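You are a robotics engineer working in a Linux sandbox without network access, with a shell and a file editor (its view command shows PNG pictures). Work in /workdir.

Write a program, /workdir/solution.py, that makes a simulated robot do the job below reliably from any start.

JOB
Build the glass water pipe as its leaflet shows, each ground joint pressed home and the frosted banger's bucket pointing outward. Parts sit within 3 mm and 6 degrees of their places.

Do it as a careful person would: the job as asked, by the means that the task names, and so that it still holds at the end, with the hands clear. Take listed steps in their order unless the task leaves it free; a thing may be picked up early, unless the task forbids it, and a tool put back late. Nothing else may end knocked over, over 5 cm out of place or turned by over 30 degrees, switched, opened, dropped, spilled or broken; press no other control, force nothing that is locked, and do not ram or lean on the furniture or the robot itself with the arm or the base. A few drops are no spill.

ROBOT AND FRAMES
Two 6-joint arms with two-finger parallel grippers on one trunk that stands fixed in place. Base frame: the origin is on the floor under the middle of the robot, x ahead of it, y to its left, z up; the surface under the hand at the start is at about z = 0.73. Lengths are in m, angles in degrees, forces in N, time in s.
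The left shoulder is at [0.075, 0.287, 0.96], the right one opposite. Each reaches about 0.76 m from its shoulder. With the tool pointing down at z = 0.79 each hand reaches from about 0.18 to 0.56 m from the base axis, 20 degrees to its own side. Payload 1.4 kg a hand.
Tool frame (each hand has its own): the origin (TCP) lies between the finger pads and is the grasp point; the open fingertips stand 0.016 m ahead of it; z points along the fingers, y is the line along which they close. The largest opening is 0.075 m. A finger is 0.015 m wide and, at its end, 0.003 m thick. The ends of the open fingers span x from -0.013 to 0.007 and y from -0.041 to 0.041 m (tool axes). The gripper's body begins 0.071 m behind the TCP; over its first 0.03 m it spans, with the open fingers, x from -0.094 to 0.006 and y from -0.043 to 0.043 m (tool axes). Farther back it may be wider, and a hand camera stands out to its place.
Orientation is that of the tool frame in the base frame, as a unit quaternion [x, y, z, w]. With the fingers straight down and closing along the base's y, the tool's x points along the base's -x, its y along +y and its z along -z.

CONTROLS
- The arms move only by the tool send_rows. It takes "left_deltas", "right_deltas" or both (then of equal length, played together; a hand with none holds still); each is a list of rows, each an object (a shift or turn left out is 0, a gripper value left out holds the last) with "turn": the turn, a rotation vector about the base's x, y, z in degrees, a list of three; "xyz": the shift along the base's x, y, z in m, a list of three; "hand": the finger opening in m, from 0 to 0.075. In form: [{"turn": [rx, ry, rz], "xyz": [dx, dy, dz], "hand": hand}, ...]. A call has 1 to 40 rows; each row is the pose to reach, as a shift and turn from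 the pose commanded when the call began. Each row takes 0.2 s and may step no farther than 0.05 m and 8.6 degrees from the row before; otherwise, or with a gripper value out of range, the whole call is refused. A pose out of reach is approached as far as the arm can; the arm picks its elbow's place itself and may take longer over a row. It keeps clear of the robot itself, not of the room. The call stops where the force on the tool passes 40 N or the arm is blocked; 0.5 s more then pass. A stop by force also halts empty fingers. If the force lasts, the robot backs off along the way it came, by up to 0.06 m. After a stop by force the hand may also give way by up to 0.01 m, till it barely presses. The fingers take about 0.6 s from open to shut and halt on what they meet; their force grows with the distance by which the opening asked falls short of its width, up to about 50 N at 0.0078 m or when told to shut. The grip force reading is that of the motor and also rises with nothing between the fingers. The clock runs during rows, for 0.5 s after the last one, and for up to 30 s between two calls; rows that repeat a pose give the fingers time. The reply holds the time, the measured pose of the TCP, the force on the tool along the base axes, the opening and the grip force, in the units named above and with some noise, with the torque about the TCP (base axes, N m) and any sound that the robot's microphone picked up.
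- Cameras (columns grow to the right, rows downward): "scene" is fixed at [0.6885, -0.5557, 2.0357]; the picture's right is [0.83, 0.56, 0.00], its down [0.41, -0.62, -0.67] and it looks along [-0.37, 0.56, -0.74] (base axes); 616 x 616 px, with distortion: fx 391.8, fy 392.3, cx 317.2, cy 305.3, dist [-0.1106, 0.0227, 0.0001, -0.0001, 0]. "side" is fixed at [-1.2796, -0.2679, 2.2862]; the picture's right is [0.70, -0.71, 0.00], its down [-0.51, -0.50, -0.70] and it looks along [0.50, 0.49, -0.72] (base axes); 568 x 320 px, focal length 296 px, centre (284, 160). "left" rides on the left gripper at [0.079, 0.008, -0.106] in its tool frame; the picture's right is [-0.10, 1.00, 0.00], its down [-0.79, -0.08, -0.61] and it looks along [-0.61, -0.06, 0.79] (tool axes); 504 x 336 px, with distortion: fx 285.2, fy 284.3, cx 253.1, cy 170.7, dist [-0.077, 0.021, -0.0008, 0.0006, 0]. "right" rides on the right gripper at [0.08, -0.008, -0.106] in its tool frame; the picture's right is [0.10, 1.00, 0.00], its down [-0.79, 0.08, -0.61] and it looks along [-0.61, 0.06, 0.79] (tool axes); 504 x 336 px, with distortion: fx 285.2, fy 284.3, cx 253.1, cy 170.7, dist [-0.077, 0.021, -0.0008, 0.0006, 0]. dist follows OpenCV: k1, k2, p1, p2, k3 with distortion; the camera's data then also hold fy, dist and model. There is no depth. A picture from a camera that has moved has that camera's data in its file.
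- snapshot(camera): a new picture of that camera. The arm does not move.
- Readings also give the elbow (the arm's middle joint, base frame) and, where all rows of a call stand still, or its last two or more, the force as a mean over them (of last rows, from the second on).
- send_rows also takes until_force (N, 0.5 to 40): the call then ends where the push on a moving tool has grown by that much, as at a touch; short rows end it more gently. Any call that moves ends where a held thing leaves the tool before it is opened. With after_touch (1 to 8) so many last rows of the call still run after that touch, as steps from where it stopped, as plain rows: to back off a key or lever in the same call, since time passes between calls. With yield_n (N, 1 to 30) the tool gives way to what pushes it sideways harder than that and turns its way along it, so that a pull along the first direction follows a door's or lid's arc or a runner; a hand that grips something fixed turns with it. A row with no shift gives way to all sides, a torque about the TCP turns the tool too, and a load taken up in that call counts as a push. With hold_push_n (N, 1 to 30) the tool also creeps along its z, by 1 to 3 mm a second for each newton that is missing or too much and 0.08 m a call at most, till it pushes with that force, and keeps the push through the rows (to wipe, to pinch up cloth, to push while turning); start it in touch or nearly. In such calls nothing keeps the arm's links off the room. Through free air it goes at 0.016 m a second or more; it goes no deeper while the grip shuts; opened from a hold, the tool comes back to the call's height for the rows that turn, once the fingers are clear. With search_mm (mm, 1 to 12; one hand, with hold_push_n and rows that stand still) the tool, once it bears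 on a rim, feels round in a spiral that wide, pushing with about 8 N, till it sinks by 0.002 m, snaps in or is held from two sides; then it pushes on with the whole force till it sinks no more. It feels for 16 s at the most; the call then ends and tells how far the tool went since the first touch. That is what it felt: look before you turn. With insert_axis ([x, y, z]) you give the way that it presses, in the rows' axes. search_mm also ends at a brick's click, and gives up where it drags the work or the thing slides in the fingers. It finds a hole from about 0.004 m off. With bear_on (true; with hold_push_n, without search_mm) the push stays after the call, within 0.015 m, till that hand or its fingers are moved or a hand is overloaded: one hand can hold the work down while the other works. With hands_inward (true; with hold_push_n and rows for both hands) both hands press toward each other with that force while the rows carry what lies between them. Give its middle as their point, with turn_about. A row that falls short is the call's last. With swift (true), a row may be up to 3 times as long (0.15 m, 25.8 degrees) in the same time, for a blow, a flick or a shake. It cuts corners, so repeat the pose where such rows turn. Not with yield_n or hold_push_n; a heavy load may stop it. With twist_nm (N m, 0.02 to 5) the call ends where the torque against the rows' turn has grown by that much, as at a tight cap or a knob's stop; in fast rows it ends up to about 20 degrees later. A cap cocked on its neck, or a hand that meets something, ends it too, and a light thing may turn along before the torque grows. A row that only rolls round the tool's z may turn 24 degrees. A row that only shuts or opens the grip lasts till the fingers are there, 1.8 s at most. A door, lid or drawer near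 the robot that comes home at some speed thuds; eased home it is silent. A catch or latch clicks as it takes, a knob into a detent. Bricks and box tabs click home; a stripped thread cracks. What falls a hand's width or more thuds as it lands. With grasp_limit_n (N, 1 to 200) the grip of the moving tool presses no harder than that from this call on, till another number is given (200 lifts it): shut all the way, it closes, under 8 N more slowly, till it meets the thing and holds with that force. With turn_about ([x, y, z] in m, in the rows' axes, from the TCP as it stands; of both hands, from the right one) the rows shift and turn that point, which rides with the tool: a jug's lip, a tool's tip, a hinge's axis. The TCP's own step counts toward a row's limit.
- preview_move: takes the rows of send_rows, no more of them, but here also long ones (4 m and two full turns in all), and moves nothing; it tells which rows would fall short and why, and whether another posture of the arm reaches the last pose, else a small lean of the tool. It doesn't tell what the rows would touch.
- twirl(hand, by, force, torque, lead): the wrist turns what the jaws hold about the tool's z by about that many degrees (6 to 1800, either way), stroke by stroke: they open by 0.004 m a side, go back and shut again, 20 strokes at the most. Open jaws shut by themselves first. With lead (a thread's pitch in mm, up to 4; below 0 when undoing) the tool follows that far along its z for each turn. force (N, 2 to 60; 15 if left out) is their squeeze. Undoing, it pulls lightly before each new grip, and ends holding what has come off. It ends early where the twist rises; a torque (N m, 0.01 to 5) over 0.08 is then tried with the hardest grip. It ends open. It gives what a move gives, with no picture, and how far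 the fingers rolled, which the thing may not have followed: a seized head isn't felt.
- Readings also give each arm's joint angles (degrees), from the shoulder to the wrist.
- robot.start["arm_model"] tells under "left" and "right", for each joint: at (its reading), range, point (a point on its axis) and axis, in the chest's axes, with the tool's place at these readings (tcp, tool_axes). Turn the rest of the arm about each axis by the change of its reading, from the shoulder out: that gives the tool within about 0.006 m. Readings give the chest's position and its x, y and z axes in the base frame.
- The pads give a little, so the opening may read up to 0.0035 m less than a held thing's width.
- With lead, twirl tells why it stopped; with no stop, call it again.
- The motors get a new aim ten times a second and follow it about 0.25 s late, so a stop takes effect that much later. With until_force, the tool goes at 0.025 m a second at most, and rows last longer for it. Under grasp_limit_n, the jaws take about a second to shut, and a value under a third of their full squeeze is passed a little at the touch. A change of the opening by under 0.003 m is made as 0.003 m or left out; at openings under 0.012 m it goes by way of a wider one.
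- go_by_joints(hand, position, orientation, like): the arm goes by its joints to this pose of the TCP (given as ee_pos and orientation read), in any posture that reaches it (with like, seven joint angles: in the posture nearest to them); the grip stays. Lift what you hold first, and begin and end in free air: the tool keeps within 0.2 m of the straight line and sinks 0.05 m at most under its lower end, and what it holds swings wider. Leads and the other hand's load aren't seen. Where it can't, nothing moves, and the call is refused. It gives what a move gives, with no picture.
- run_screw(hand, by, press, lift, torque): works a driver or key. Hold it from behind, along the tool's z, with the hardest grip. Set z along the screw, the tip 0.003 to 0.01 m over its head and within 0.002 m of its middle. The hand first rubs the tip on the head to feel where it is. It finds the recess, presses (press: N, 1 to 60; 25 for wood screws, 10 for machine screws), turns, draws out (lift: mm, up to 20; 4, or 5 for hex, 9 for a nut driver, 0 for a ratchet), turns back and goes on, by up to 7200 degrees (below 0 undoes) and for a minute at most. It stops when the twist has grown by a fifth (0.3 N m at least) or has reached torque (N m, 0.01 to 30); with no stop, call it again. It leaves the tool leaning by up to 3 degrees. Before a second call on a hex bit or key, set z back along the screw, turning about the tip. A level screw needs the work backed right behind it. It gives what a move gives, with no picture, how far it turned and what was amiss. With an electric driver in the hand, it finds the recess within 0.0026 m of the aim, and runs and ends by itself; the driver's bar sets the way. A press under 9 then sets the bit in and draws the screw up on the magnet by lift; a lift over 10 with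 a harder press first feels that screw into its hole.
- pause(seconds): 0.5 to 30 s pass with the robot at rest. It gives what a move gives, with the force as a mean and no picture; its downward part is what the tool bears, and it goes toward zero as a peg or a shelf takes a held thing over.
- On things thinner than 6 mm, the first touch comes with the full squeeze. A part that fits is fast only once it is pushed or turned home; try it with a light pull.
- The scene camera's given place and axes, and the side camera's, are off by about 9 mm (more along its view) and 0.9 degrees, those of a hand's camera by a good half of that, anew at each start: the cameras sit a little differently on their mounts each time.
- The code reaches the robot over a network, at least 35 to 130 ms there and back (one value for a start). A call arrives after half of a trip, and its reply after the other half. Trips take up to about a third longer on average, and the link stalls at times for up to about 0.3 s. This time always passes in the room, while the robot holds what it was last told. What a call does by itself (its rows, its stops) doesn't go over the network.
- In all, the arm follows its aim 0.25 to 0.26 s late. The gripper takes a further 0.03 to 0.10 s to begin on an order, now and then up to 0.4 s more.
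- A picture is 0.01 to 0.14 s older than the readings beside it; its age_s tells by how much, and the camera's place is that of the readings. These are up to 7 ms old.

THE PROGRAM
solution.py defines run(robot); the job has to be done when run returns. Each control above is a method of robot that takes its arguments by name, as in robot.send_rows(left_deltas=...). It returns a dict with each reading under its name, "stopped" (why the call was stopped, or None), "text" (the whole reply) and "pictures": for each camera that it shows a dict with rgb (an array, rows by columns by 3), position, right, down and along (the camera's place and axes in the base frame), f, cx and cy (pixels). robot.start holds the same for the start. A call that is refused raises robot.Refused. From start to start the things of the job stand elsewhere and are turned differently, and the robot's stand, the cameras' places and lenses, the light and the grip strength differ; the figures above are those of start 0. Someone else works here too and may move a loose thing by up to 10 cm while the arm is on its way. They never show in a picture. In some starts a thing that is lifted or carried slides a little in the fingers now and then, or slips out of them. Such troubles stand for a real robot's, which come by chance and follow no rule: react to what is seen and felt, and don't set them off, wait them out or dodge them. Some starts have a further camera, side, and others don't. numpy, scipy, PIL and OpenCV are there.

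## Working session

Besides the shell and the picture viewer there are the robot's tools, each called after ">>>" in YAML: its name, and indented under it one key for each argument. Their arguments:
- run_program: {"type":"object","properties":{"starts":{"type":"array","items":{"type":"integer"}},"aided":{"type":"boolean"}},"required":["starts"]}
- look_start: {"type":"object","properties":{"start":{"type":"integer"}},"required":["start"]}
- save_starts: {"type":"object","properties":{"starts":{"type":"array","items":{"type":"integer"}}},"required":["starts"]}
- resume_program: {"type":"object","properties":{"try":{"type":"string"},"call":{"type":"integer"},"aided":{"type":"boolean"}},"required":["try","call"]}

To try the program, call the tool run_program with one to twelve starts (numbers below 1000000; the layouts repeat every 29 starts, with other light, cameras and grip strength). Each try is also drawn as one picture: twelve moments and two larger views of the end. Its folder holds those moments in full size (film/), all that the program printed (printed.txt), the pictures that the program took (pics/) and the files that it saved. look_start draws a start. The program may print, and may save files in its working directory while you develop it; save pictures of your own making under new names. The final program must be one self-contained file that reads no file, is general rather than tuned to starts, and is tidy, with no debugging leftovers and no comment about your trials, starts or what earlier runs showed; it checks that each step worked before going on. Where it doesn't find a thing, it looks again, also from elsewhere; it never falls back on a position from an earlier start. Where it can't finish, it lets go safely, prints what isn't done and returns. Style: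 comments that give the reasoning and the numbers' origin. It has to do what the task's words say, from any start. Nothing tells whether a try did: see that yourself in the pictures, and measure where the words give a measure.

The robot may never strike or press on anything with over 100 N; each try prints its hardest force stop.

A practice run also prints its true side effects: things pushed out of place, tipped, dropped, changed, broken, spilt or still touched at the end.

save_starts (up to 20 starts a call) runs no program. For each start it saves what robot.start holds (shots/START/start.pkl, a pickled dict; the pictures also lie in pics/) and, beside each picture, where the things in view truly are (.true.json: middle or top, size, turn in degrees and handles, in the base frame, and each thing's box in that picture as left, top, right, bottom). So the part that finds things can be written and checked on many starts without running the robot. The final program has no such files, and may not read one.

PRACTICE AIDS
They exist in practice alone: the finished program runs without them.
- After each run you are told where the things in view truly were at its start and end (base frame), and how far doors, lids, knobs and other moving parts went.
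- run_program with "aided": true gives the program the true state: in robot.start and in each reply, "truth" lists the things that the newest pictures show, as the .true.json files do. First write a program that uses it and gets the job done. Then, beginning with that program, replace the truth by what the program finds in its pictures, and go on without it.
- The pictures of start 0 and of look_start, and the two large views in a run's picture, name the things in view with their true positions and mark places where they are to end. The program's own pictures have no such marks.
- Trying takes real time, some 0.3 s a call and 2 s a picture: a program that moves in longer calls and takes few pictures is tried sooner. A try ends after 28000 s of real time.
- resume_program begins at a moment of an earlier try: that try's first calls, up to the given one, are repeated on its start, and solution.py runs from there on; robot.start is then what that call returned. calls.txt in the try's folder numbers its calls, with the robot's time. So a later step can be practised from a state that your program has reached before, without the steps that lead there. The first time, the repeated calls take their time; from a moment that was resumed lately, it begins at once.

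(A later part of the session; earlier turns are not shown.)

View /tmp/a.png

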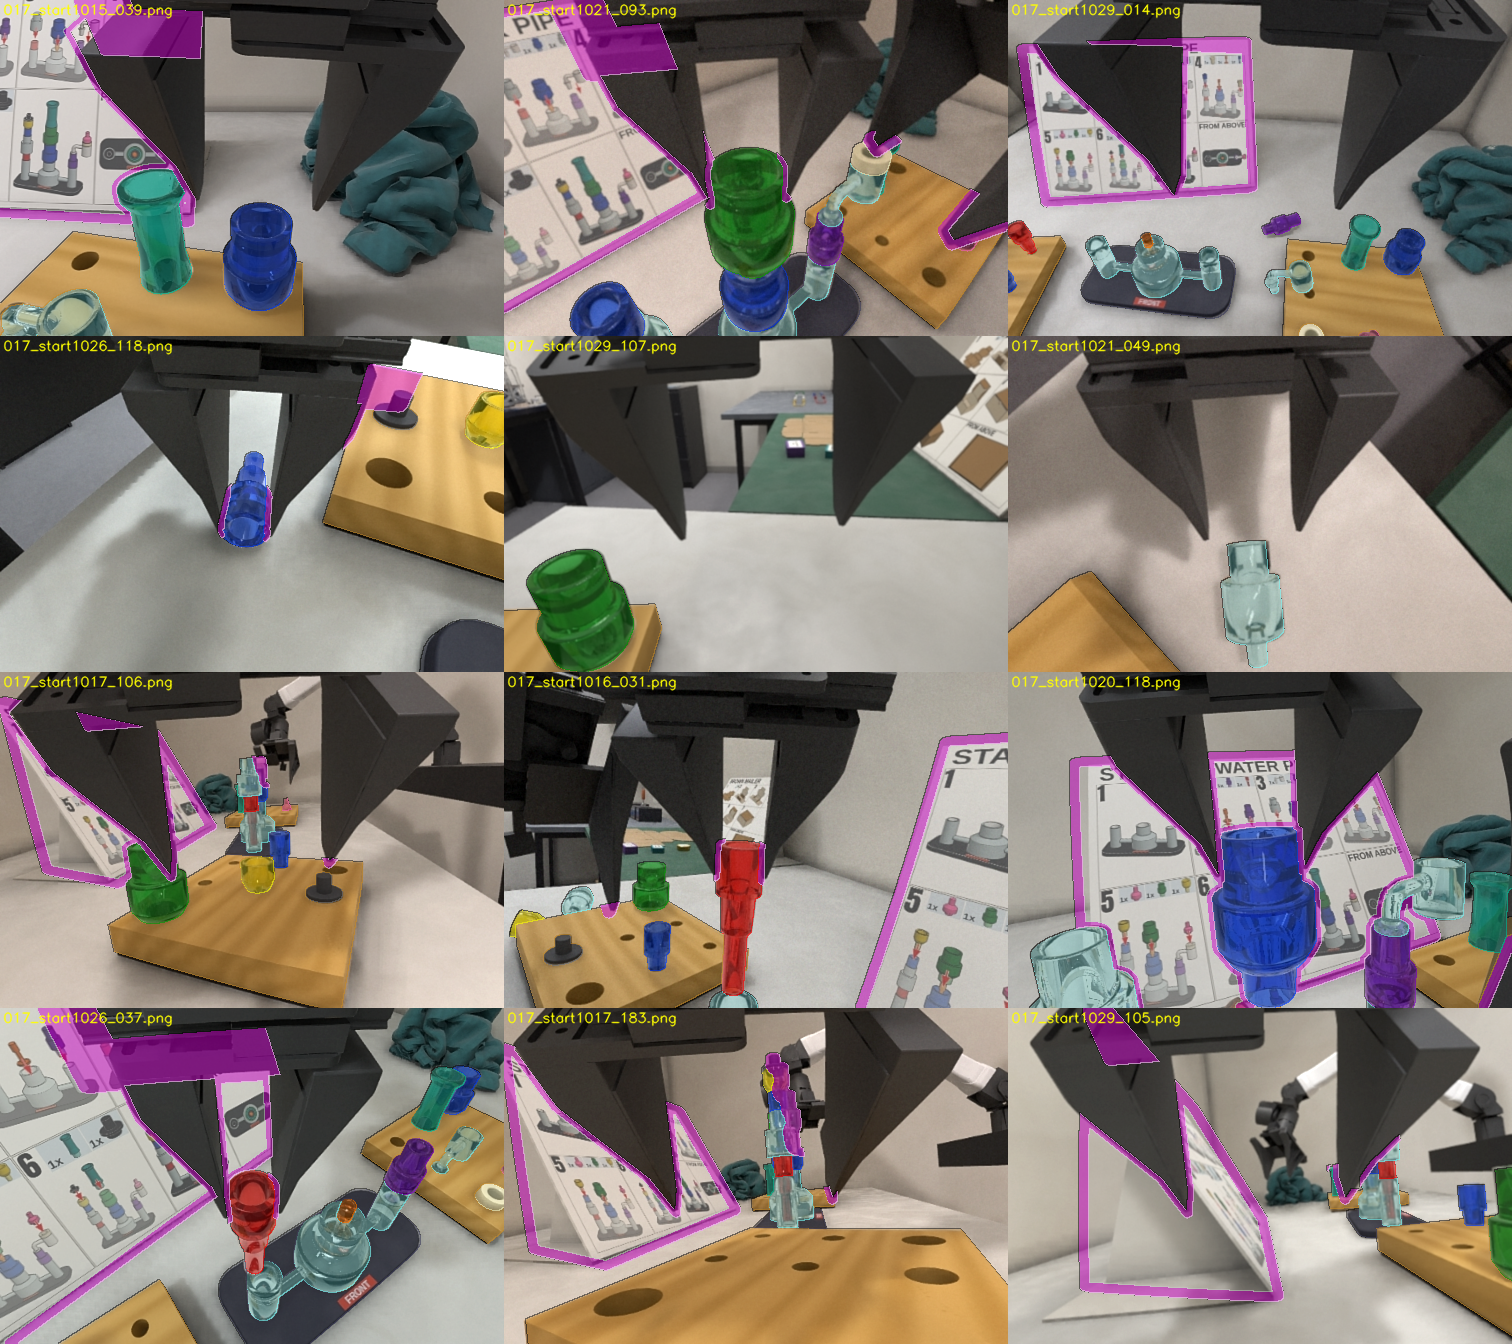

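```bash
cd /workdir; python3 - <<'E'
s=open('labels.py').read()
s=s.replace("""    ign|=band(lab==PAPER,5)&""","""    L=w.bodies['leaflet']
    if L.known: ign|=band(np.isfinite(first_hit(L.solids,L.pose,eye,rays)),5)&""")
open('labels.py','w').write(s)
E
export OMP_NUM_THREADS=1 OPENBLAS_NUM_THREADS=1
F=(data/*.pkl); A=""; B=""; for i in ${!F[@]}; do if (( i % 2 )); then A="$A ${F[$i]}"; else B="$B ${F[$i]}"; fi; done
python3 labels.py $A > /tmp/l1.txt 2>&1 & python3 labels.py $B > /tmp/l2.txt 2>&1; wait; ls lab | wc -l; df -h /tmp | tail -1
nohup python3 train.py net/v2.pkl --init net/v1.pkl --minutes 50 --procs 2 --lr 0.008 --val start41,start1021 > /tmp/train2.txt 2>&1 &
```

```text
2076
/dev/vda        252G  7.3G   74G   9% /
```

```bash
cd /workdir; cat > /tmp/u.py <<'E'
import sys;sys.path.insert(0,'/workdir')
from devload import *
w=World();C=[]
for f in sorted(glob.glob('data/017*.pkl'))[:8]+sorted(glob.glob('data/015*.pkl'))[:6]:
  for e in load(f):
    restore(w,e['state']);c=next(iter(e['pics']));a=w.arms[1 if c=='left' else -1];o=w.arms[-a.side]
    L=carry(inverse(a.camera),o.points[4])
    if L[2]>.1 and abs(L[0]/L[2])<.65 and -.5<L[1]/L[2]<.15: C.append((length(L),e,abs(unit(o.points[4]-a.camera[:3,3])@o.axes[4])))
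C.sort(key=lambda x:x[0]);print(len(C),[round(c[0],2) for c in C[:30]]);out=[]
for d,e,al in C[:24:4]:
    restore(w,e['state']);v=view_of(w,e,Bare);o=w.arms[-v.arm.side];im=cv2.resize(np.clip(v.rgb[...,::-1]*1.6,0,255).astype('u1'),None,fx=1.5,fy=1.5)
    pr=lambda p:tuple((v.project(v.arm.camera,p)*1.5).astype(int))
    for p,q in zip(o.points[1:],o.points[2:]): cv2.line(im,pr(p),pr(q),(0,255,0),1)
    for k in range(-5,6): cv2.circle(im,pr(o.points[4]+o.axes[4]*k*.02*o.side),2,(0,0,255) if k>0 else (255,255,0),-1)
    rays,sh=grid_rays(v,2);m=np.min([first_hit(s,p,v.arm.camera[:3,3],rays) for s,p in o.whole()],0).reshape(sh)<9
    for c in cv2.findContours(m.astype('u1'),0,1)[0]: cv2.polylines(im,[c*3],True,(0,255,255),1)
    out.append(im[::-1,::-1].copy())
mont(out,2)
E
python3 /tmp/u.py
```

```text
2 [np.float64(1.03), np.float64(1.05)]
```

View /tmp/a.png

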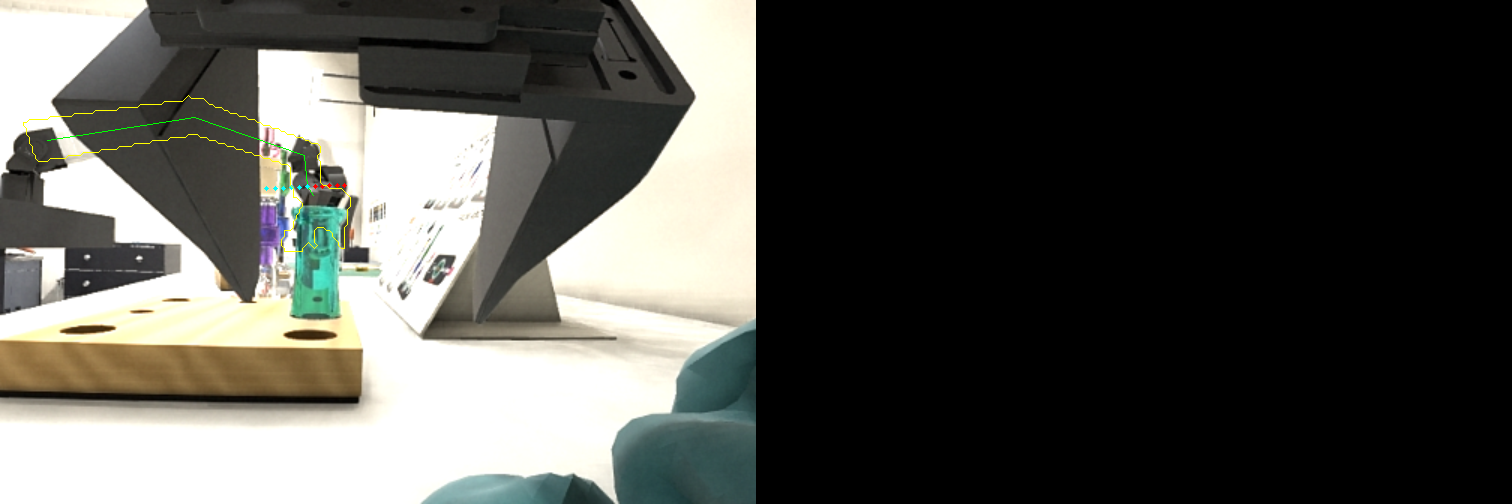

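```bash
cd /workdir; sed -i 's/-.5<L\[1\]\/L\[2\]<.15/-.45<L[1]\/L[2]<.5/; s/abs(L\[0\]\/L\[2\])<.65/abs(L[0]\/L[2])<.8/' /tmp/u.py; python3 - <<'E'
s=open('/tmp/u.py').read()
s=s.replace("C.append((length(L)","np.isinf(np.min([first_hit(s,p,a.camera[:3,3],unit(o.points[4]+.02*np.r_[np.eye(3),-np.eye(3)]-a.camera[:3,3])) for s,p in a.hand()])) and C.append((length(L)")
s=s.replace("C[:24:4]","C[:12:2]")
open('/tmp/u.py','w').write(s)
E
python3 /tmp/u.py | cut -c1-300
```

```text
26 [np.float64(0.28), np.float64(0.33), np.float64(0.54), np.float64(0.54), np.float64(0.61), np.float64(0.65), np.float64(0.71), np.float64(0.71), np.float64(0.71), np.float64(0.75), np.float64(0.77), np.float64(0.81), np.float64(0.81), np.float64(0.81), np.float64(0.81), np.float64(0.86), np.float
```

View /tmp/a.png

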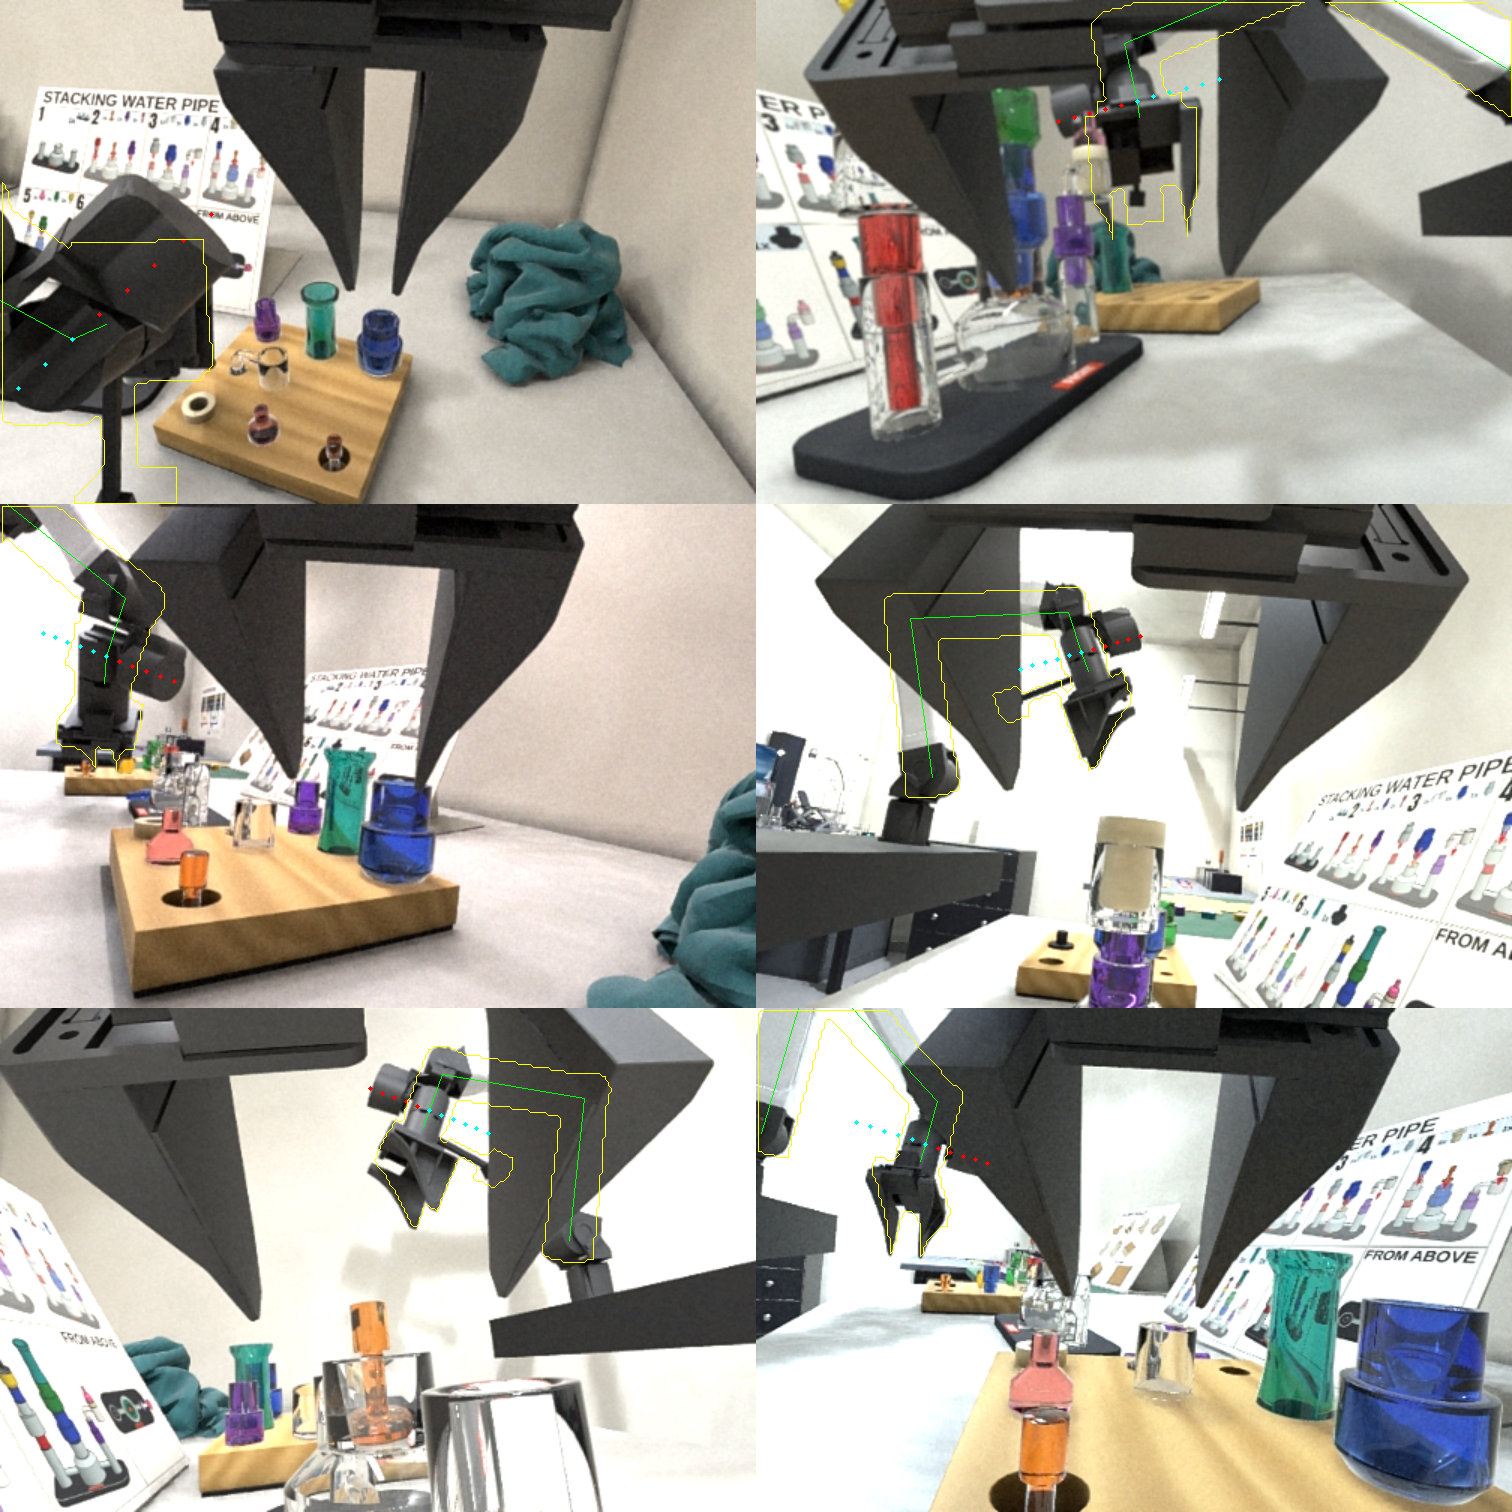

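```bash
cd /workdir; cat > jumps.py <<'E'
from devload import *
for run in sorted(glob.glob('runs/%s*'%sys.argv[1])):
    R=load(os.path.basename(run));last={};held=set();out=[];prev={}
    for e in R['rec']:
        st=e['before']
        if st is None: continue
        for n,(p,l,m) in st['bodies'].items():
            if p in('left','right'):
                held.add(TRUE_NAME.get(n,n))
        if 'left the tool' in e['r'].get('text',''): out.append('%d DROP %s'%(e['n'],e['tag']))
        if e['call']!='snapshot': continue
        for n,(p,l,m) in st['bodies'].items():
            if p in('left','right'):
                if n in prev and length((l-prev[n])[:3,3])>.0025: out.append('%d slide %s %.0fmm %.0fdeg'%(e['n'],n,length((l-prev[n])[:3,3])*1e3,length(between(l,prev[n])[1])/DEG))
                prev[n]=l
            else: prev.pop(n,None)
        for t in e['r'].get('truth') or []:
            n=t['name'];c=np.array(t['centre'])
            if 'diffuser' in n: continue
            if n in last and n not in held and length(c-last[n][1])>.006: out.append('%d-%d(%s) %s %s'%(last[n][0],e['n'],e['tag'],n,np.round((c-last[n][1])*1e3)))
            last[n]=e['n'],c
    print(run[-4:],'; '.join(out[:14]))
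E
python3 jumps.py 017 | cut -c1-900; cat /tmp/train2.txt
```

```text
1015 186 slide blue chamber 4mm 2deg; 234 slide frosted banger 3mm 3deg
1016 159-174(long downstem) pipe base [-16.  -4.   0.]
1017 176 slide frosted banger 3mm 3deg; 717 slide straight mouthpiece 3mm 1deg; 719 slide straight mouthpiece 6mm 0deg
1020 148 slide long downstem 3mm 1deg; 292 slide blue chamber 3mm 2deg; 381 slide blue chamber 16mm 23deg; 527 slide blue chamber 12mm 17deg; 531 slide blue chamber 11mm 14deg; 568 slide blue chamber 21mm 30deg; 572 slide blue chamber 3mm 1deg; 647 slide blue chamber 3mm 1deg
1021 580 slide straight mouthpiece 3mm 2deg
1023 145 slide blue chamber 5mm 2deg; 239 slide small ash catcher 6mm 1deg; 277 slide second diffuser 5mm 1deg; 610 slide straight mouthpiece 5mm 2deg; 612 slide straight mouthpiece 10mm 0deg; 617 slide straight mouthpiece 4mm 1deg; 619 slide straight mouthpiece 3mm 1deg; 624 slide straight mouthpiece 3mm 1deg; 626 slide straight mouthpiece 6mm 3deg; 626-631(straight mouthpiece) pipe base [20.  8.  0.]; 634 slide straight mouthpiece 15mm 0deg; 634-643(bowl lid) second bamboo rack [  4. -15.   0.]; 702 DROP straight mouthpiece
1026 370 slide short downstem 3mm 0deg; 405 slide short downstem 10mm 10deg; 489-494(short downstem) pipe base [6. 1. 1.]; 557 slide short downstem 3mm 2deg; 559 slide short downstem 5mm 3deg; 564 slide short downstem 5mm 1deg; 566 slide short downstem 3mm 2deg; 611 slide short downstem 10mm 12deg; 613 slide short downstem 12mm 22deg; 615 slide short downstem 3mm 1deg; 618 slide short downstem 11mm 22deg; 620 slide short downstem 4mm 10deg; 625 slide short downstem 3mm 2deg; 685 slide short downstem 4mm 1deg
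1029 121 slide reclaim catcher 6mm 1deg; 143 slide reclaim catcher 4mm 1deg; 484 DROP green chamber; 525 DROP round bowl; 552 slide green chamber 3mm 1deg
1030 69 slide reclaim catcher 3mm 1deg; 71 slide reclaim catcher 8mm 0deg; 76 slide reclaim catcher 8mm 1deg; 241 slide frosted banger 5mm 3deg
1031 78 slide reclaim catcher 4mm 1deg; 153 slide blue chamber 3mm 2deg
1038 215 slide reclaim catcher 3mm 0deg; 375 slide second diffuser 5mm 1deg; 514 slide short downstem 3mm 2deg; 516 slide short downstem 7mm 0deg; 522 slide short downstem 3mm 1deg; 601 slide short downstem 6mm 0deg; 656 slide short downstem 3mm 1deg; 658 slide short downstem 5mm 1deg; 664 slide short downstem 4mm 1deg; 674 slide short downstem 4mm 2deg
1043 184-198(long downstem) pipe base [-22.  -7.   0.]
params 72615 pictures 1861 215
```

```bash
cd /workdir; awk '$1>=345 && $1<=415' runs/017_start1026/log.txt | grep -v "confirm.*True" | cut -c1-180 | head -60; echo;  awk '$1>=598 && $1<=634' runs/017_start1023/log.txt | grep -v "confirm.*True" | cut -c1-180
```

```text
 348  494.1     look l+r 0.4s ag 0.36 err/frosted banger[-0.1 0.2 -0.2] tilt true 0 est 0.3 left [0.1 0.3 0.2] pag 0.37
 348  494.1     confirm banger liner False 0.36
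 349  498.7   examine banger liner
 351  499.8     look r 0.2s ag 0.54 err[-0.3 0.0 -0.2] tilt true 0 est 0.2
 351  499.8   find banger liner True 0.3s [-0.3 0.0 -0.2]
 353  504.5     look r 0.2s ag 0.16 err[-0.0 0.0 -0.0] tilt true 0 est 0.0
 353  504.5     confirm banger liner False 0.16
 353  504.5   find banger liner False 0.5s 
 353  504.5   VISION missed banger liner
 353  504.5 ===== short downstem on None
 353  504.5   examine short downstem
 355  508.2     look l 0.1s ag 0.90 err[-0.0 0.3 0.1 0.0] tilt true 82 est 82.0
 355  508.2   find short downstem True 0.4s [0.0 0.2 0.2 0.0]
 357  512.8     look l 0.2s ag 0.93 err[0.1 -0.2 0.7 0.2] tilt true 82 est 81.8
 357  512.8   find short downstem True 0.7s [-0.0 0.1 0.7 0.3]
 357  512.8   plan 2.3s left table [254.1 -145.3 736.0] merit 3.37 grip [10.6 -0.1 58.8] w 23 pick yaw 14 pitch 6 put yaw -84 pitch 7
 357  512.8   take short downstem
 359  519.3     look l 0.1s ag 0.94 err[-0.1 0.0 0.2 0.2] tilt true 82 est 81.8
 360  520.4       settle True [0.1 1.2 -2.9]
 362  522.0     look l 0.1s ag 0.93 err[-0.1 0.3 0.2 0.1] tilt true 82 est 81.8
 363  523.8       play l 2 F [-0.3 -0.   0.9] op 22.8 
 365  525.3     look l 0.1s ag 0.91 err[-0.3 -0.1 -0.0 0.4] tilt true 82 est 81.6 inhand [-22.6 -0.0 17.5]
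 365  525.3   set_down short downstem
 367  533.3     look l 0.1s ag 0.13 err[0.1 -0.0 -0.0 -0.0] tilt true 81 est 81.0 inhand [-21.5 2.3 20.0]
 367  533.3     confirm short downstem False 0.31
 370  535.5     look l 0.1s ag 0.30 err[0.8 0.0 0.0 -0.2] tilt true 81 est 81.2 inhand [-21.6 1.7 19.5]
 370  535.5     confirm short downstem False 0.44
 373  539.6       play l 4 F [0.3 0.1 2.9] op 22.8 
 374  541.0       play l 4 F [ 0.4 -0.   3.7] op 22.8 
 374  541.0   let_go left
 376  543.8   examine short downstem
 376  543.8   -> aim_at False
 378  545.8     look l 0.2s ag 0.20 err[-0.2 -0.1 -0.1 -0.0] tilt true 82 est 82.0
 378  545.8   find short downstem True 0.4s [0.7 0.5 -0.6 0.1]
 380  549.8     look r 0.2s ag 0.92 err[0.2 0.0 -0.4 0.0] tilt true 82 est 82.0
 380  549.8   find short downstem True 0.6s [0.7 0.3 -0.7 0.0]
 380  549.8   plan 1.1s right seat merit 3.72 grip [5.8 0.0 57.6] w 23 pick yaw 100 pitch -6 put yaw 61 pitch 75
 380  549.8   take short downstem
 380  549.8       route right None
 381  556.1       route right 0.6
 383  559.5     look r 0.2s ag 0.89 err[0.6 0.6 -0.1 0.0] tilt true 82 est 82.0
 387  562.6     look r 0.1s ag 0.92 err[0.6 0.5 -0.1 0.0] tilt true 82 est 82.0
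 391  566.8       play r 2 F [-0.6 -0.6  0.5] op 21.6 
 392  568.3   present short downstem
 394  572.8     look r 0.1s ag 0.92 err/small ash catcher[0.1 -0.1 0.2] tilt true 3 est 0.8 left [0.9 -3.5 60.1] pag 0.00 inhand [23.0 0.2 13.8]
 394  572.8     confirm base False 0.00
 395  577.6   examine base
 397  580.4     look l 0.2s ag 0.00 err[-0.6 0.3 -0.4 -0.2] tilt true 46 est 46.3 inhand [23.9 0.2 14.6]
 399  584.8     look l 0.2s ag 0.33 err[-0.2 0.3 -0.1 -0.1] tilt true 46 est 46.1 inhand [24.3 0.2 14.7]
 399  584.8       route right None
 402  593.6     look r 0.1s ag 0.91 err/small ash catcher[0.2 0.3 0.4 -4.2] tilt true 5 est 9.8 left [5.4 4.7 60.4] pag 0.00 inhand [26.7 0.3 19.5]
 402  593.6     confirm base False 0.00
 403  598.2   examine base
 405  601.0     look l 0.2s ag 0.00 err[-0.2 0.4 -0.4 0.2] tilt true 38 est 37.8 inhand [27.3 0.4 20.1]
 407  604.9     look l 0.2s ag 0.54 err[-0.2 0.3 -0.2 0.1] tilt true 38 est 37.9 inhand [27.5 0.4 20.4]
 407  604.9       route right None
 410  613.6     look r 0.1s ag 0.90 err/small ash catcher[-0.1 0.1 0.3] tilt true 1 est 0.6 left [2.4 -3.9 62.7] pag 0.00 inhand [27.2 0.4 21.2]
 410  613.6     confirm base False 0.00
 411  617.9   examine base
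 413  620.8     look l 0.2s ag 0.00 err[0.1 0.3 0.1 0.1] tilt true 38 est 37.9 inhand [27.1 0.4 21.1]

 600  872.6     look r 0.1s ag 0.93 err/right rack[-0.1 -0.2 0.2] tilt true 0 est 0.1
 604  876.9       play r 2 F [-0.1 -0.1 -0.3] op 39.1 
 605  878.5   present straight mouthpiece
 607  883.3     look r 0.1s ag 0.73 err/green chamber[0.3 0.1 -0.4] tilt true 1 est 0.8 left [2.8 -8.5 35.2] pag 0.00 inhand [34.7 0.8 28.9]
 607  883.3     confirm base False 0.13
 608  888.1   examine base
 610  891.1     look l 0.2s ag 0.00 err[-0.0 0.1 -0.1 0.0] tilt true 28 est 28.0 inhand [36.3 10.4 32.7]
 612  895.3     look l 0.2s ag 0.00 err[-0.0 0.1 -0.3 0.1] tilt true 28 est 27.9 inhand [36.6 10.5 33.4]
 614  900.1     look r 0.1s ag 0.00 err/green chamber[0.1 -0.7 0.6] tilt true 3 est 2.0 left [2.7 -12.5 41.2] pag 0.00 inhand [36.9 9.6 30.8]
 614  900.1     confirm straight mouthpiece False 0.00
 614  900.1     confirm base False 0.00
 615  904.8   examine base
 617  905.9     look l 0.2s ag 0.00 err[0.2 1.6 -0.7 0.1] tilt true 28 est 27.8 inhand [36.3 10.2 33.2]
 619  911.3     look l 0.3s ag 0.73 err[0.1 1.0 -0.2 0.1] tilt true 28 est 27.9 inhand [36.2 10.4 33.7]
 621  916.2     look r 0.1s ag 0.00 err/green chamber[0.0 -0.7 0.6] tilt true 2 est 1.8 left [-4.1 -6.4 39.2] pag 0.00 inhand [36.2 10.0 31.4]
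 621  916.2     confirm straight mouthpiece False 0.00
 621  916.2     confirm base False 0.00
 622  920.9   examine base
 624  922.0     look l 0.2s ag 0.72 err[0.2 1.3 -0.7 -0.2] tilt true 26 est 26.2 inhand [35.1 10.6 34.5]
 626  927.0     look l 0.2s ag 0.00 err[-0.2 0.9 -0.2 -0.1] tilt true 26 est 26.1 inhand [35.6 10.8 34.8]
 626  927.0 PRINT straight mouthpiece: the base is not where it was
 626  927.0   recover straight mouthpiece
 628  932.3   set_down straight mouthpiece
 628  932.3       route right None
 629  934.6   set_down straight mouthpiece
 630  940.1       play r 18 F [-2.  -1.4  0.5] op 38.6 the right forearm leant on something, up to 4 N
 631  940.1     look r 0.1s ag 0.54 err[-0.0 -0.4 -0.0 0.0] tilt true 87 est 86.9 inhand [34.3 0.3 23.3]
 632  941.6       play r 2 F [-5.8 -3.   1.1] op 38.6 the right forearm leant on something, up to 5 N
 634  942.4     look r 0.1s ag 0.57 err[-0.1 0.1 -0.3 0.1] tilt true 89 est 88.8 inhand [34.1 0.3 24.4]
```

```bash
cd /workdir; cat > /tmp/u.py <<'E'
import sys;sys.path.insert(0,'/workdir')
from devload import *
np.set_printoptions(suppress=True,precision=1,linewidth=200)
def show(run,n0,n1,name):
    R=load(run);w=World();rec=R['rec'];st=[e for e in rec if e['n']==n0+1][0]['before'];restore(w,st);b=w.bodies[name];a=b.parent;print('errors',a.errors[:3]*1e3,a.errors[3:]/DEG)
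    for e in rec:
        if n0<=e['n']<=n1 and e['call']=='snapshot':
            a.set_read(e['before']['arms'][a.side]['read']);t=truth_of(b,e['r']['truth'])
            if t: print(e['n'],list(e['pics']),'q',a.q/DEG,'true-pred',(t['centre']-b.centre)*1e3,'tool',a.pose[:3,:3].T@(t['centre']-b.centre)*1e3,'tilt',t['tilt'],round(angle_between(b.pose[:3,2],UP)/DEG,1))
show('017_start1023',607,634,'straight mouthpiece');show('017_start1026',365,371,'short downstem')
E
python3 /tmp/u.py; python3 calls.py 017_start1023 604 613 | cut -c1-200;  python3 calls.py 017_start1026 364 370 | cut -c1-200
```

```text
errors [-5.2  6.6 -1.2] [-0.   0.3 -0.1 -0.1  4.  -3.6  2.9  2.  -2.6  0.  -0.1  0.2  0.8 -0.7 -0.  -0.1 -0.1  0.1  0.   0.  -0. ]
607 ['right'] q [39.8 27.1 68.4 27.1 89.2  3.5] true-pred [ 0.8  0.  -0.8] tool [ 0.2 -0.5  1. ] tilt 1 0.9
610 ['left'] q [ -7.9 -22.6 115.   58.7  84.8  -4.8] true-pred [ 0.1  9.9 -4.2] tool [1.7 9.9 3.9] tilt 28 27.9
612 ['left'] q [ -7.9 -22.6 115.   58.7  84.8  -4.8] true-pred [ 0.1  9.9 -5.2] tool [2.1 9.9 4.8] tilt 28 27.9
614 ['right'] q [39.2 29.6 61.5 33.3 88.7  2.1] true-pred [-0.8  1.8 -1.4] tool [0.7 2.  1.2] tilt 3 1.2
617 ['left'] q [ -7.2 -22.2 114.5  59.   84.7  -4.5] true-pred [ 0.5  9.6 -4.8] tool [1.4 9.6 4.6] tilt 28 27.9
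619 ['left'] q [ -7.2 -22.3 114.5  58.9  84.7  -4.5] true-pred [ 0.6  9.6 -4.7] tool [1.3 9.6 4.5] tilt 28 27.9
621 ['right'] q [40.7 28.9 63.3 32.4 89.6  2.1] true-pred [ 1.2  0.5 -0.9] tool [-0.1 -0.4  1.5] tilt 2 1.4
624 ['left'] q [ -6.6 -22.7 115.   59.   85.   -4.5] true-pred [ 1.8  8.9 -5.7] tool [0.6 8.9 5.9] tilt 26 28.0
626 ['left'] q [ -6.6 -22.8 115.1  59.   85.   -4.5] true-pred [ 0.9  9.  -5.6] tool [1.3 9.  5.5] tilt 26 28.0
631 ['right'] q [30.6 53.2 87.7 40.7 50.5 68.9] true-pred [ 3.  -4.8  2.9] tool [-2.4 -1.1 -5.8] tilt 87 89.2
634 ['right'] q [31.8 58.7 82.1 40.3 48.5 70.8] true-pred [ 0.8 -2.4  1.7] tool [-0.5 -0.9 -2.8] tilt 89 91.2
errors [0.  6.2 3.9] [ 0.6  0.2  0.2 -0.1  1.5 -1.8  1.  -0.3 -3.9  0.  -0.   0.2  0.6  0.2  0.   0.5 -0.   0.   0.  -0.9  0.7]
365 ['left'] q [-24.1  25.7 116.3  30.3  90.   -6.8] true-pred [-0.3  0.2 -0.2] tool [0.3 0.3 0.2] tilt 82 81.6
367 ['left'] q [ 64.9  47.1  80.8  44.2  89.  -15.8] true-pred [11.   8.2 -5.4] tool [ 7.7 11.7  4.5] tilt 81 82.2
370 ['left'] q [ 66.3  48.6  81.7  41.2  88.4 -14.2] true-pred [13.8  8.9 -5.5] tool [ 8.2 14.7  4.3] tilt 81 82.9
604 r 2 last [0. 0. 0.] [0. 0. 0.] from [ 544. -194.  851.] got [ 544.  -194.3  849.5] q [ 13.4  26.9   0.  122.9 -27.7  95.3   7.3] 
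605 r 5 last [-0.2 -0.1 44.3] [ 0.  -0.1 -0. ] from [ 544. -194.  851.] got [ 538.6 -196.4  884.4] q [ 13.4  20.7   0.  120.5 -17.6  95.2   7.3] 
606 r 18 last [-48.2 265.4 173.2] [-0.5  0.1 33.8] from [ 544. -194.  896.] got [ 494.    67.7 1064.9] q [39.8 27.2  0.  68.1 27.3 89.2  3.5] 
608 r 18 last [-192.8 -392.9  -45.2] [ -9.9  27.3 -37.8] from [ 495.   71. 1069.] got [ 302.6 -321.6 1022.3] q [ -7.7 -22.6   0.  115.   58.7  84.9  -4.7] 
609 l 12 last [  78.8 -167.1 -197.4] [-18.  -21.6 -72. ] from [ 301.  335. 1021.] got [380.8 168.4 823.8] q [  7.2  14.3   0.  137.6   0.2  45.4 -57.4] 
611 l 14 last [ -10.9 -193.    10.1] [-3.3 -3.3 75.1] from [380. 168. 824.] got [370.7 -23.4 833.9] q [ 58.9  29.9   0.  114.2   1.2 136.   42.6] 
613 r 17 last [193.8 390.2  52.3] [  9.3 -25.9  38.6] from [ 303. -322. 1024.] got [ 497.9   64.7 1072.1] q [39.2 29.6  0.  61.6 33.3 88.6  2. ] 
364 l 5 last [ 0.4  0.2 45. ] [ 0.  -0.1  0. ] from [353. 437. 757.] got [351.2 435.9 797.6] q [-24.1  25.7   0.  116.3  30.3  90.   -6.9] 
366 l 31 last [-101.2 -525.6  -13.4] [  0.6   0.2 -97.9] from [354. 437. 802.] got [252.6 -89.9 792.8] q [ 64.9  47.1   0.   80.7  44.3  89.  -15.7] 
368 l 2 last [-10.7  -6.8 -13.8] [-0.9  0.5  0.1] from [252. -89. 789.] got [244.  -96.4 777.7] q [ 66.   48.6   0.   81.7  41.2  88.6 -14.5] 
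369 l 1 last [-2.3 -1.5  1.1] [-0.2  0.4 -0. ] from [242. -96. 775.] got [240.9 -97.7 777.6] q [ 66.3  48.6   0.   81.7  41.2  88.3 -14.2] 
```

```bash
cd /workdir; cat > campose.py <<'E'
"""true camera pose of each picture from the truth-anchored standing bodies -> /tmp/cam_RUN.pkl"""
from devload import *
for f in sys.argv[1:]:
    run=os.path.basename(f)[:-4];D=load(f);R=load(run);rec=R['rec'];w=World();out=[]
    hist={}
    for e in rec:
        if e['call']!='snapshot': hist[e['n']]=e
    for e in D:
        restore(w,e['state']);v=view_of(w,e);a=v.arm
        B=[b for b in w.bodies.values() if not b.lost and b.name not in e['unsure'] and b.name!='leaflet' and not isinstance(b.parent,Arm)]
        cam0=a.camera.copy();w.covariance[:]=0;s=a.states.start
        w.covariance[s:s+24,s:s+24]=np.diag(np.r_[[1.5*MM]*3,[.15*DEG]*3,[1.2*DEG]*6,[0]*12]**2)
        fo=a.finger_outline;a.finger_outline=lambda:(np.zeros((0,3)),)*3
        try:
            w.fit([v],B);terms=w.measure(v,B)
        finally: del a.finger_outline
        I=np.zeros((6,6));good=tot=0
        for outline,slopes,chain in terms.values():
            m,t=v.edges(*outline,2);good+=(t>0).sum();tot+=len(t);I+=slopes.T@((t/(1+len(t)/25)/.6**2)[:,None]*slopes)
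        if good<80 or good<.6*tot: continue
        Ad=adjoint(a.camera);I=Ad.T@I@Ad   # information in the camera's own axes
        sgn=np.zeros(6);qs=[np.array(hist[n]['r'][a.name+'_joint angles'])[[0,1,3,4,5,6]] for n in sorted(hist) if n<e['n']]
        for j in range(6):
            for k in range(len(qs)-1,0,-1):
                if abs(qs[k][j]-qs[k-1][j])>.35: sgn[j]=np.sign(qs[k][j]-qs[k-1][j]);break
        aim=[x for x in rec if x['n']==e['n']][0]['aim'][a.name]
        out.append(dict(side=a.side,q=a.q.copy(),cam=a.camera.copy(),I=I,n=e['n'],sgn=sgn,lag=aim-a.q,load=[b.name for b in w.bodies.values() if b.parent is a],ag=good/tot,good=good,cam0=cam0))
    pickle.dump(out,open('/tmp/cam_%s.pkl'%run,'wb'));print(run,len(D),len(out),flush=True)
E
OMP_NUM_THREADS=1 OPENBLAS_NUM_THREADS=1 timeout 570 python3 campose.py data/017_start{1015,1017,1021,1023,1026,1029,1038,1020}.pkl; cat /tmp/train2.txt; sed -n 40,72p src/20_kin.py
```

```text
017_start1015 138 120
017_start1017 202 175
017_start1021 179 153
017_start1023 176 144
017_start1026 163 148
017_start1029 175 161
017_start1038 161 140
017_start1020 121 102
params 72615 pictures 1861 215
0.02 601 loss 0.5495 956 882 924 709 684 756 777 864 862 755 484 810 817 432 386
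0.12 2873 loss 0.5062 959 886 954 749 723 799 734 874 798 757 468 807 822 420 547
    x, z = pose[..., :3, 0], pose[..., :3, 2]
    wrist = pose[..., :3, 3] - TOOL_OFFSET * x - TOOL_LENGTH * z - SHOULDER[side]
    out, across = arm_plane(heading(wrist))
    lean = np.arctan2((z * out).sum(-1), z[..., 2]) % (2 * np.pi)
    reach = (wrist * out).sum(-1) - WRIST_LINK * np.sin(lean) - 0.02
    rise = wrist[..., 2] - WRIST_LINK * np.cos(lean)
    cosine = (reach ** 2 + rise ** 2 - UPPER_ARM ** 2 - FOREARM ** 2) / (2 * UPPER_ARM * FOREARM)
    bend = np.where(cosine <= 1, np.arccos(np.clip(cosine, -1, 1)), 1 - cosine)
    q2 = np.arctan2(reach, rise) - np.arctan2(FOREARM * np.sin(bend), UPPER_ARM + FOREARM * np.cos(bend))
    q3 = bend + ELBOW_STRAIGHT
    hinge = leaning(lean, out, -UP)
    roll = np.arctan2((x * np.cross(z, hinge)).sum(-1), (x * hinge).sum(-1))
    return np.stack([-side * heading(wrist), q2, q3, lean - q2 - q3, angle_between(z, -side * across), -side * roll], -1)


def joint_margin(q):
    """How far, as an angle, the nearest joint is from its stop. The elbow counts half from straight,
    where a few degrees give next to no further reach, and stops short of folding onto the trunk.
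    The fifth joint keeps away from its ends, where the fourth and sixth line up."""
    elbow, fifth = q[..., 2], q[..., 4]
    return np.minimum.reduce([np.minimum(q - JOINT_LOW, JOINT_HIGH - q).min(-1), 150 * DEG - elbow,
                              (elbow - ELBOW_STRAIGHT) / 2 - 5 * DEG, 75 * DEG - abs(fifth - 90 * DEG)])


def gravity_torques(tool, points, axes):
    """Rough torque of the arm's own weight on each joint; only its course over the postures matters."""
    middles = [(points[1] + points[2]) / 2, (points[2] + points[3]) / 2, points[4], points[5],
               carry(tool, (-0.04, 0, -0.1))]
    masses = np.array([1.3, 1.0, 0.45, 0.4, 0.7])
    moments = [masses[max(j - 1, 0):] @ (middles[max(j - 1, 0):] - points[j]) for j in range(6)]
    return 9.81 * (np.cross(moments, -UP) * axes).sum(1)
```

```bash
cd /workdir; cat > sysid.py <<'E'
from devload import *
np.set_printoptions(suppress=True,precision=2,linewidth=220)
def cam_of(side,q,mount): return forward(side,q)[0]@nudge(np.array(MOUNT[side]))@nudge(mount)
def jac(side,q,cam):
    _,P,A=forward(side,q);return np.linalg.inv(adjoint(cam))@np.c_[np.cross(P,A),A].T
def feats(d,names):
    q=d['q'];tq=d['tq'];F={'zero':(np.ones(6),2.),'give':(tq,np.array([0,.1,.1,1,1,1.])),'gain':(q-np.array([0,.5,1.6,.8,1.57,0]),2.),'sin':(np.sin(q),1.),'cos':(np.cos(q),1.),'sin2':(np.sin(2*q),.7),'cos2':(np.cos(2*q),.7),
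     'sin3':(np.sin(3*q),.4),'cos3':(np.cos(3*q),.4),'dir':(d['sgn'],.5),'lag':(np.clip(d['lag']/DEG,-2,2),.5),'tsign':(np.tanh(tq/.05),.7),'tsign2':(np.tanh(tq/.3),.7)}
    return [F[n] for n in names if n in F]
def fit(D,names,play=np.array([.1,.05,.05,.1,.15,.15])):
    side=D[0]['side'];nf=len(feats(D[0],names));extra=6*('base' in names)+12*('links' in names);x=np.zeros(6+6*nf+extra)
    sig=np.r_[[5*MM]*3,[.45*DEG]*3,np.concatenate([np.ones(6)*s*DEG for _,s in feats(D[0],names)])+1e-9,[5*MM,5*MM,5*MM,1*DEG,1*DEG,1*DEG] if 'base' in names else [],[2*MM]*12 if 'links' in names else []]
    for it in range(5):
        H=np.diag(sig**-2.);g=-x/sig**2;res=[];cost=0
        for d in D:
            Fm=np.concatenate([np.diag(f) for f,_ in feats(d,names)],1);q=d['q']+Fm@x[6:6+6*nf];cam=cam_of(side,q,x[:6]);Jq=jac(side,q,cam);J=[np.eye(6),Jq@Fm];k=6+6*nf
            if 'base' in names:
                S=frame(SHOULDER[side]);cam=S@nudge(x[k:k+6])@inverse(S)@cam;J.append(np.linalg.inv(adjoint(cam))@adjoint(S));k+=6
            if 'links' in names:
                T,P,A=forward(side,q);V=[]
                for i in range(4):
                    u=unit(P[i+1]-P[i]);a=A[max(i,1)] if i<4 else A[3];V+=[u,a,np.cross(u,a)]
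                V=np.array(V).T;cam=shifted(cam,V@x[k:]);J.append(np.r_[cam[:3,:3].T@V,np.zeros((3,12))])
            J=np.concatenate(J,1);E=inverse(cam)@d['cam'];r=np.r_[E[:3,3],rotvec_of(E[:3,:3])]
            C=np.linalg.inv(d['I']+np.diag([1e2]*3+[1e1]*3))+Jq@np.diag((play*DEG)**2)@Jq.T+np.diag([.5*MM]*3+[.08*DEG]*3)**2;W=np.linalg.inv(C);c=r@W@r;k=1/(1+c/25);cost+=25*np.log1p(c/25)
            H+=k*J.T@W@J;g+=k*J.T@W@r
            tool=np.array([0,0,.16]);pe=r[:3]+np.cross(r[3:],tool);res.append(np.r_[length(pe)*1e3,c,np.linalg.solve(Jq.T@W@Jq+np.eye(6)/(2*DEG)**2,Jq.T@W@r)/DEG])
        x=x+np.linalg.solve(H,g)
    return x,np.array(res),cost+(x**2/sig**2).sum()+np.linalg.slogdet(H*sig*sig[:,None])[1]
SETS=[]
for f in sorted(glob.glob('/tmp/cam_*.pkl')):
    D=pickle.load(open(f,'rb'))
    for d in D: d['tq']=gravity_torques(*forward(d['side'],d['q']))
    for side in(1,-1): SETS.append((f[-8:-4],[d for d in D if d['side']==side]))
if __name__=='__main__':
  for names in sys.argv[1:]:
    out=[fit(D,('zero,'+names).split(',')) for _,D in SETS];r=np.concatenate([o[1] for o in out])
    print('%-32s cost %.0f'%(names,sum(o[2] for o in out)),'mm med %.2f 90%% %.2f'%tuple(np.percentile(r[:,0],(50,90))),'chi med %.1f'%np.median(r[:,1]),'joint res',np.percentile(abs(r[:,2:]),68,0),flush=True)
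E
OMP_NUM_THREADS=1 OPENBLAS_NUM_THREADS=1 timeout 570 python3 sysid.py give give,gain give,sin,cos give,dir give,lag give,tsign give,base give,links give,sin2,cos2
```

```text
give                             cost 15320 mm med 2.03 90% 5.53 chi med 9.5 joint res [0.3  0.3  0.42 0.36 0.31 0.32]
give,gain                        cost 13670 mm med 1.61 90% 3.70 chi med 8.3 joint res [0.21 0.28 0.41 0.35 0.32 0.32]
give,sin,cos                     cost 13346 mm med 1.54 90% 3.46 chi med 7.7 joint res [0.2  0.27 0.4  0.34 0.31 0.31]
give,dir                         cost 15141 mm med 1.88 90% 5.12 chi med 9.0 joint res [0.27 0.3  0.42 0.36 0.31 0.32]
give,lag                         cost 14999 mm med 1.83 90% 5.24 chi med 8.6 joint res [0.26 0.3  0.43 0.35 0.31 0.31]
give,tsign                       cost 15367 mm med 2.00 90% 5.40 chi med 9.3 joint res [0.3  0.3  0.42 0.36 0.31 0.32]
give,base                        cost 6534 mm med 1.09 90% 2.23 chi med 2.9 joint res [0.16 0.2  0.32 0.3  0.14 0.16]
give,links                       cost 13801 mm med 1.79 90% 5.11 chi med 7.7 joint res [0.28 0.23 0.33 0.28 0.32 0.3 ]
give,sin2,cos2                   cost 13623 mm med 1.56 90% 3.56 chi med 7.9 joint res [0.2  0.27 0.4  0.34 0.31 0.31]
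```

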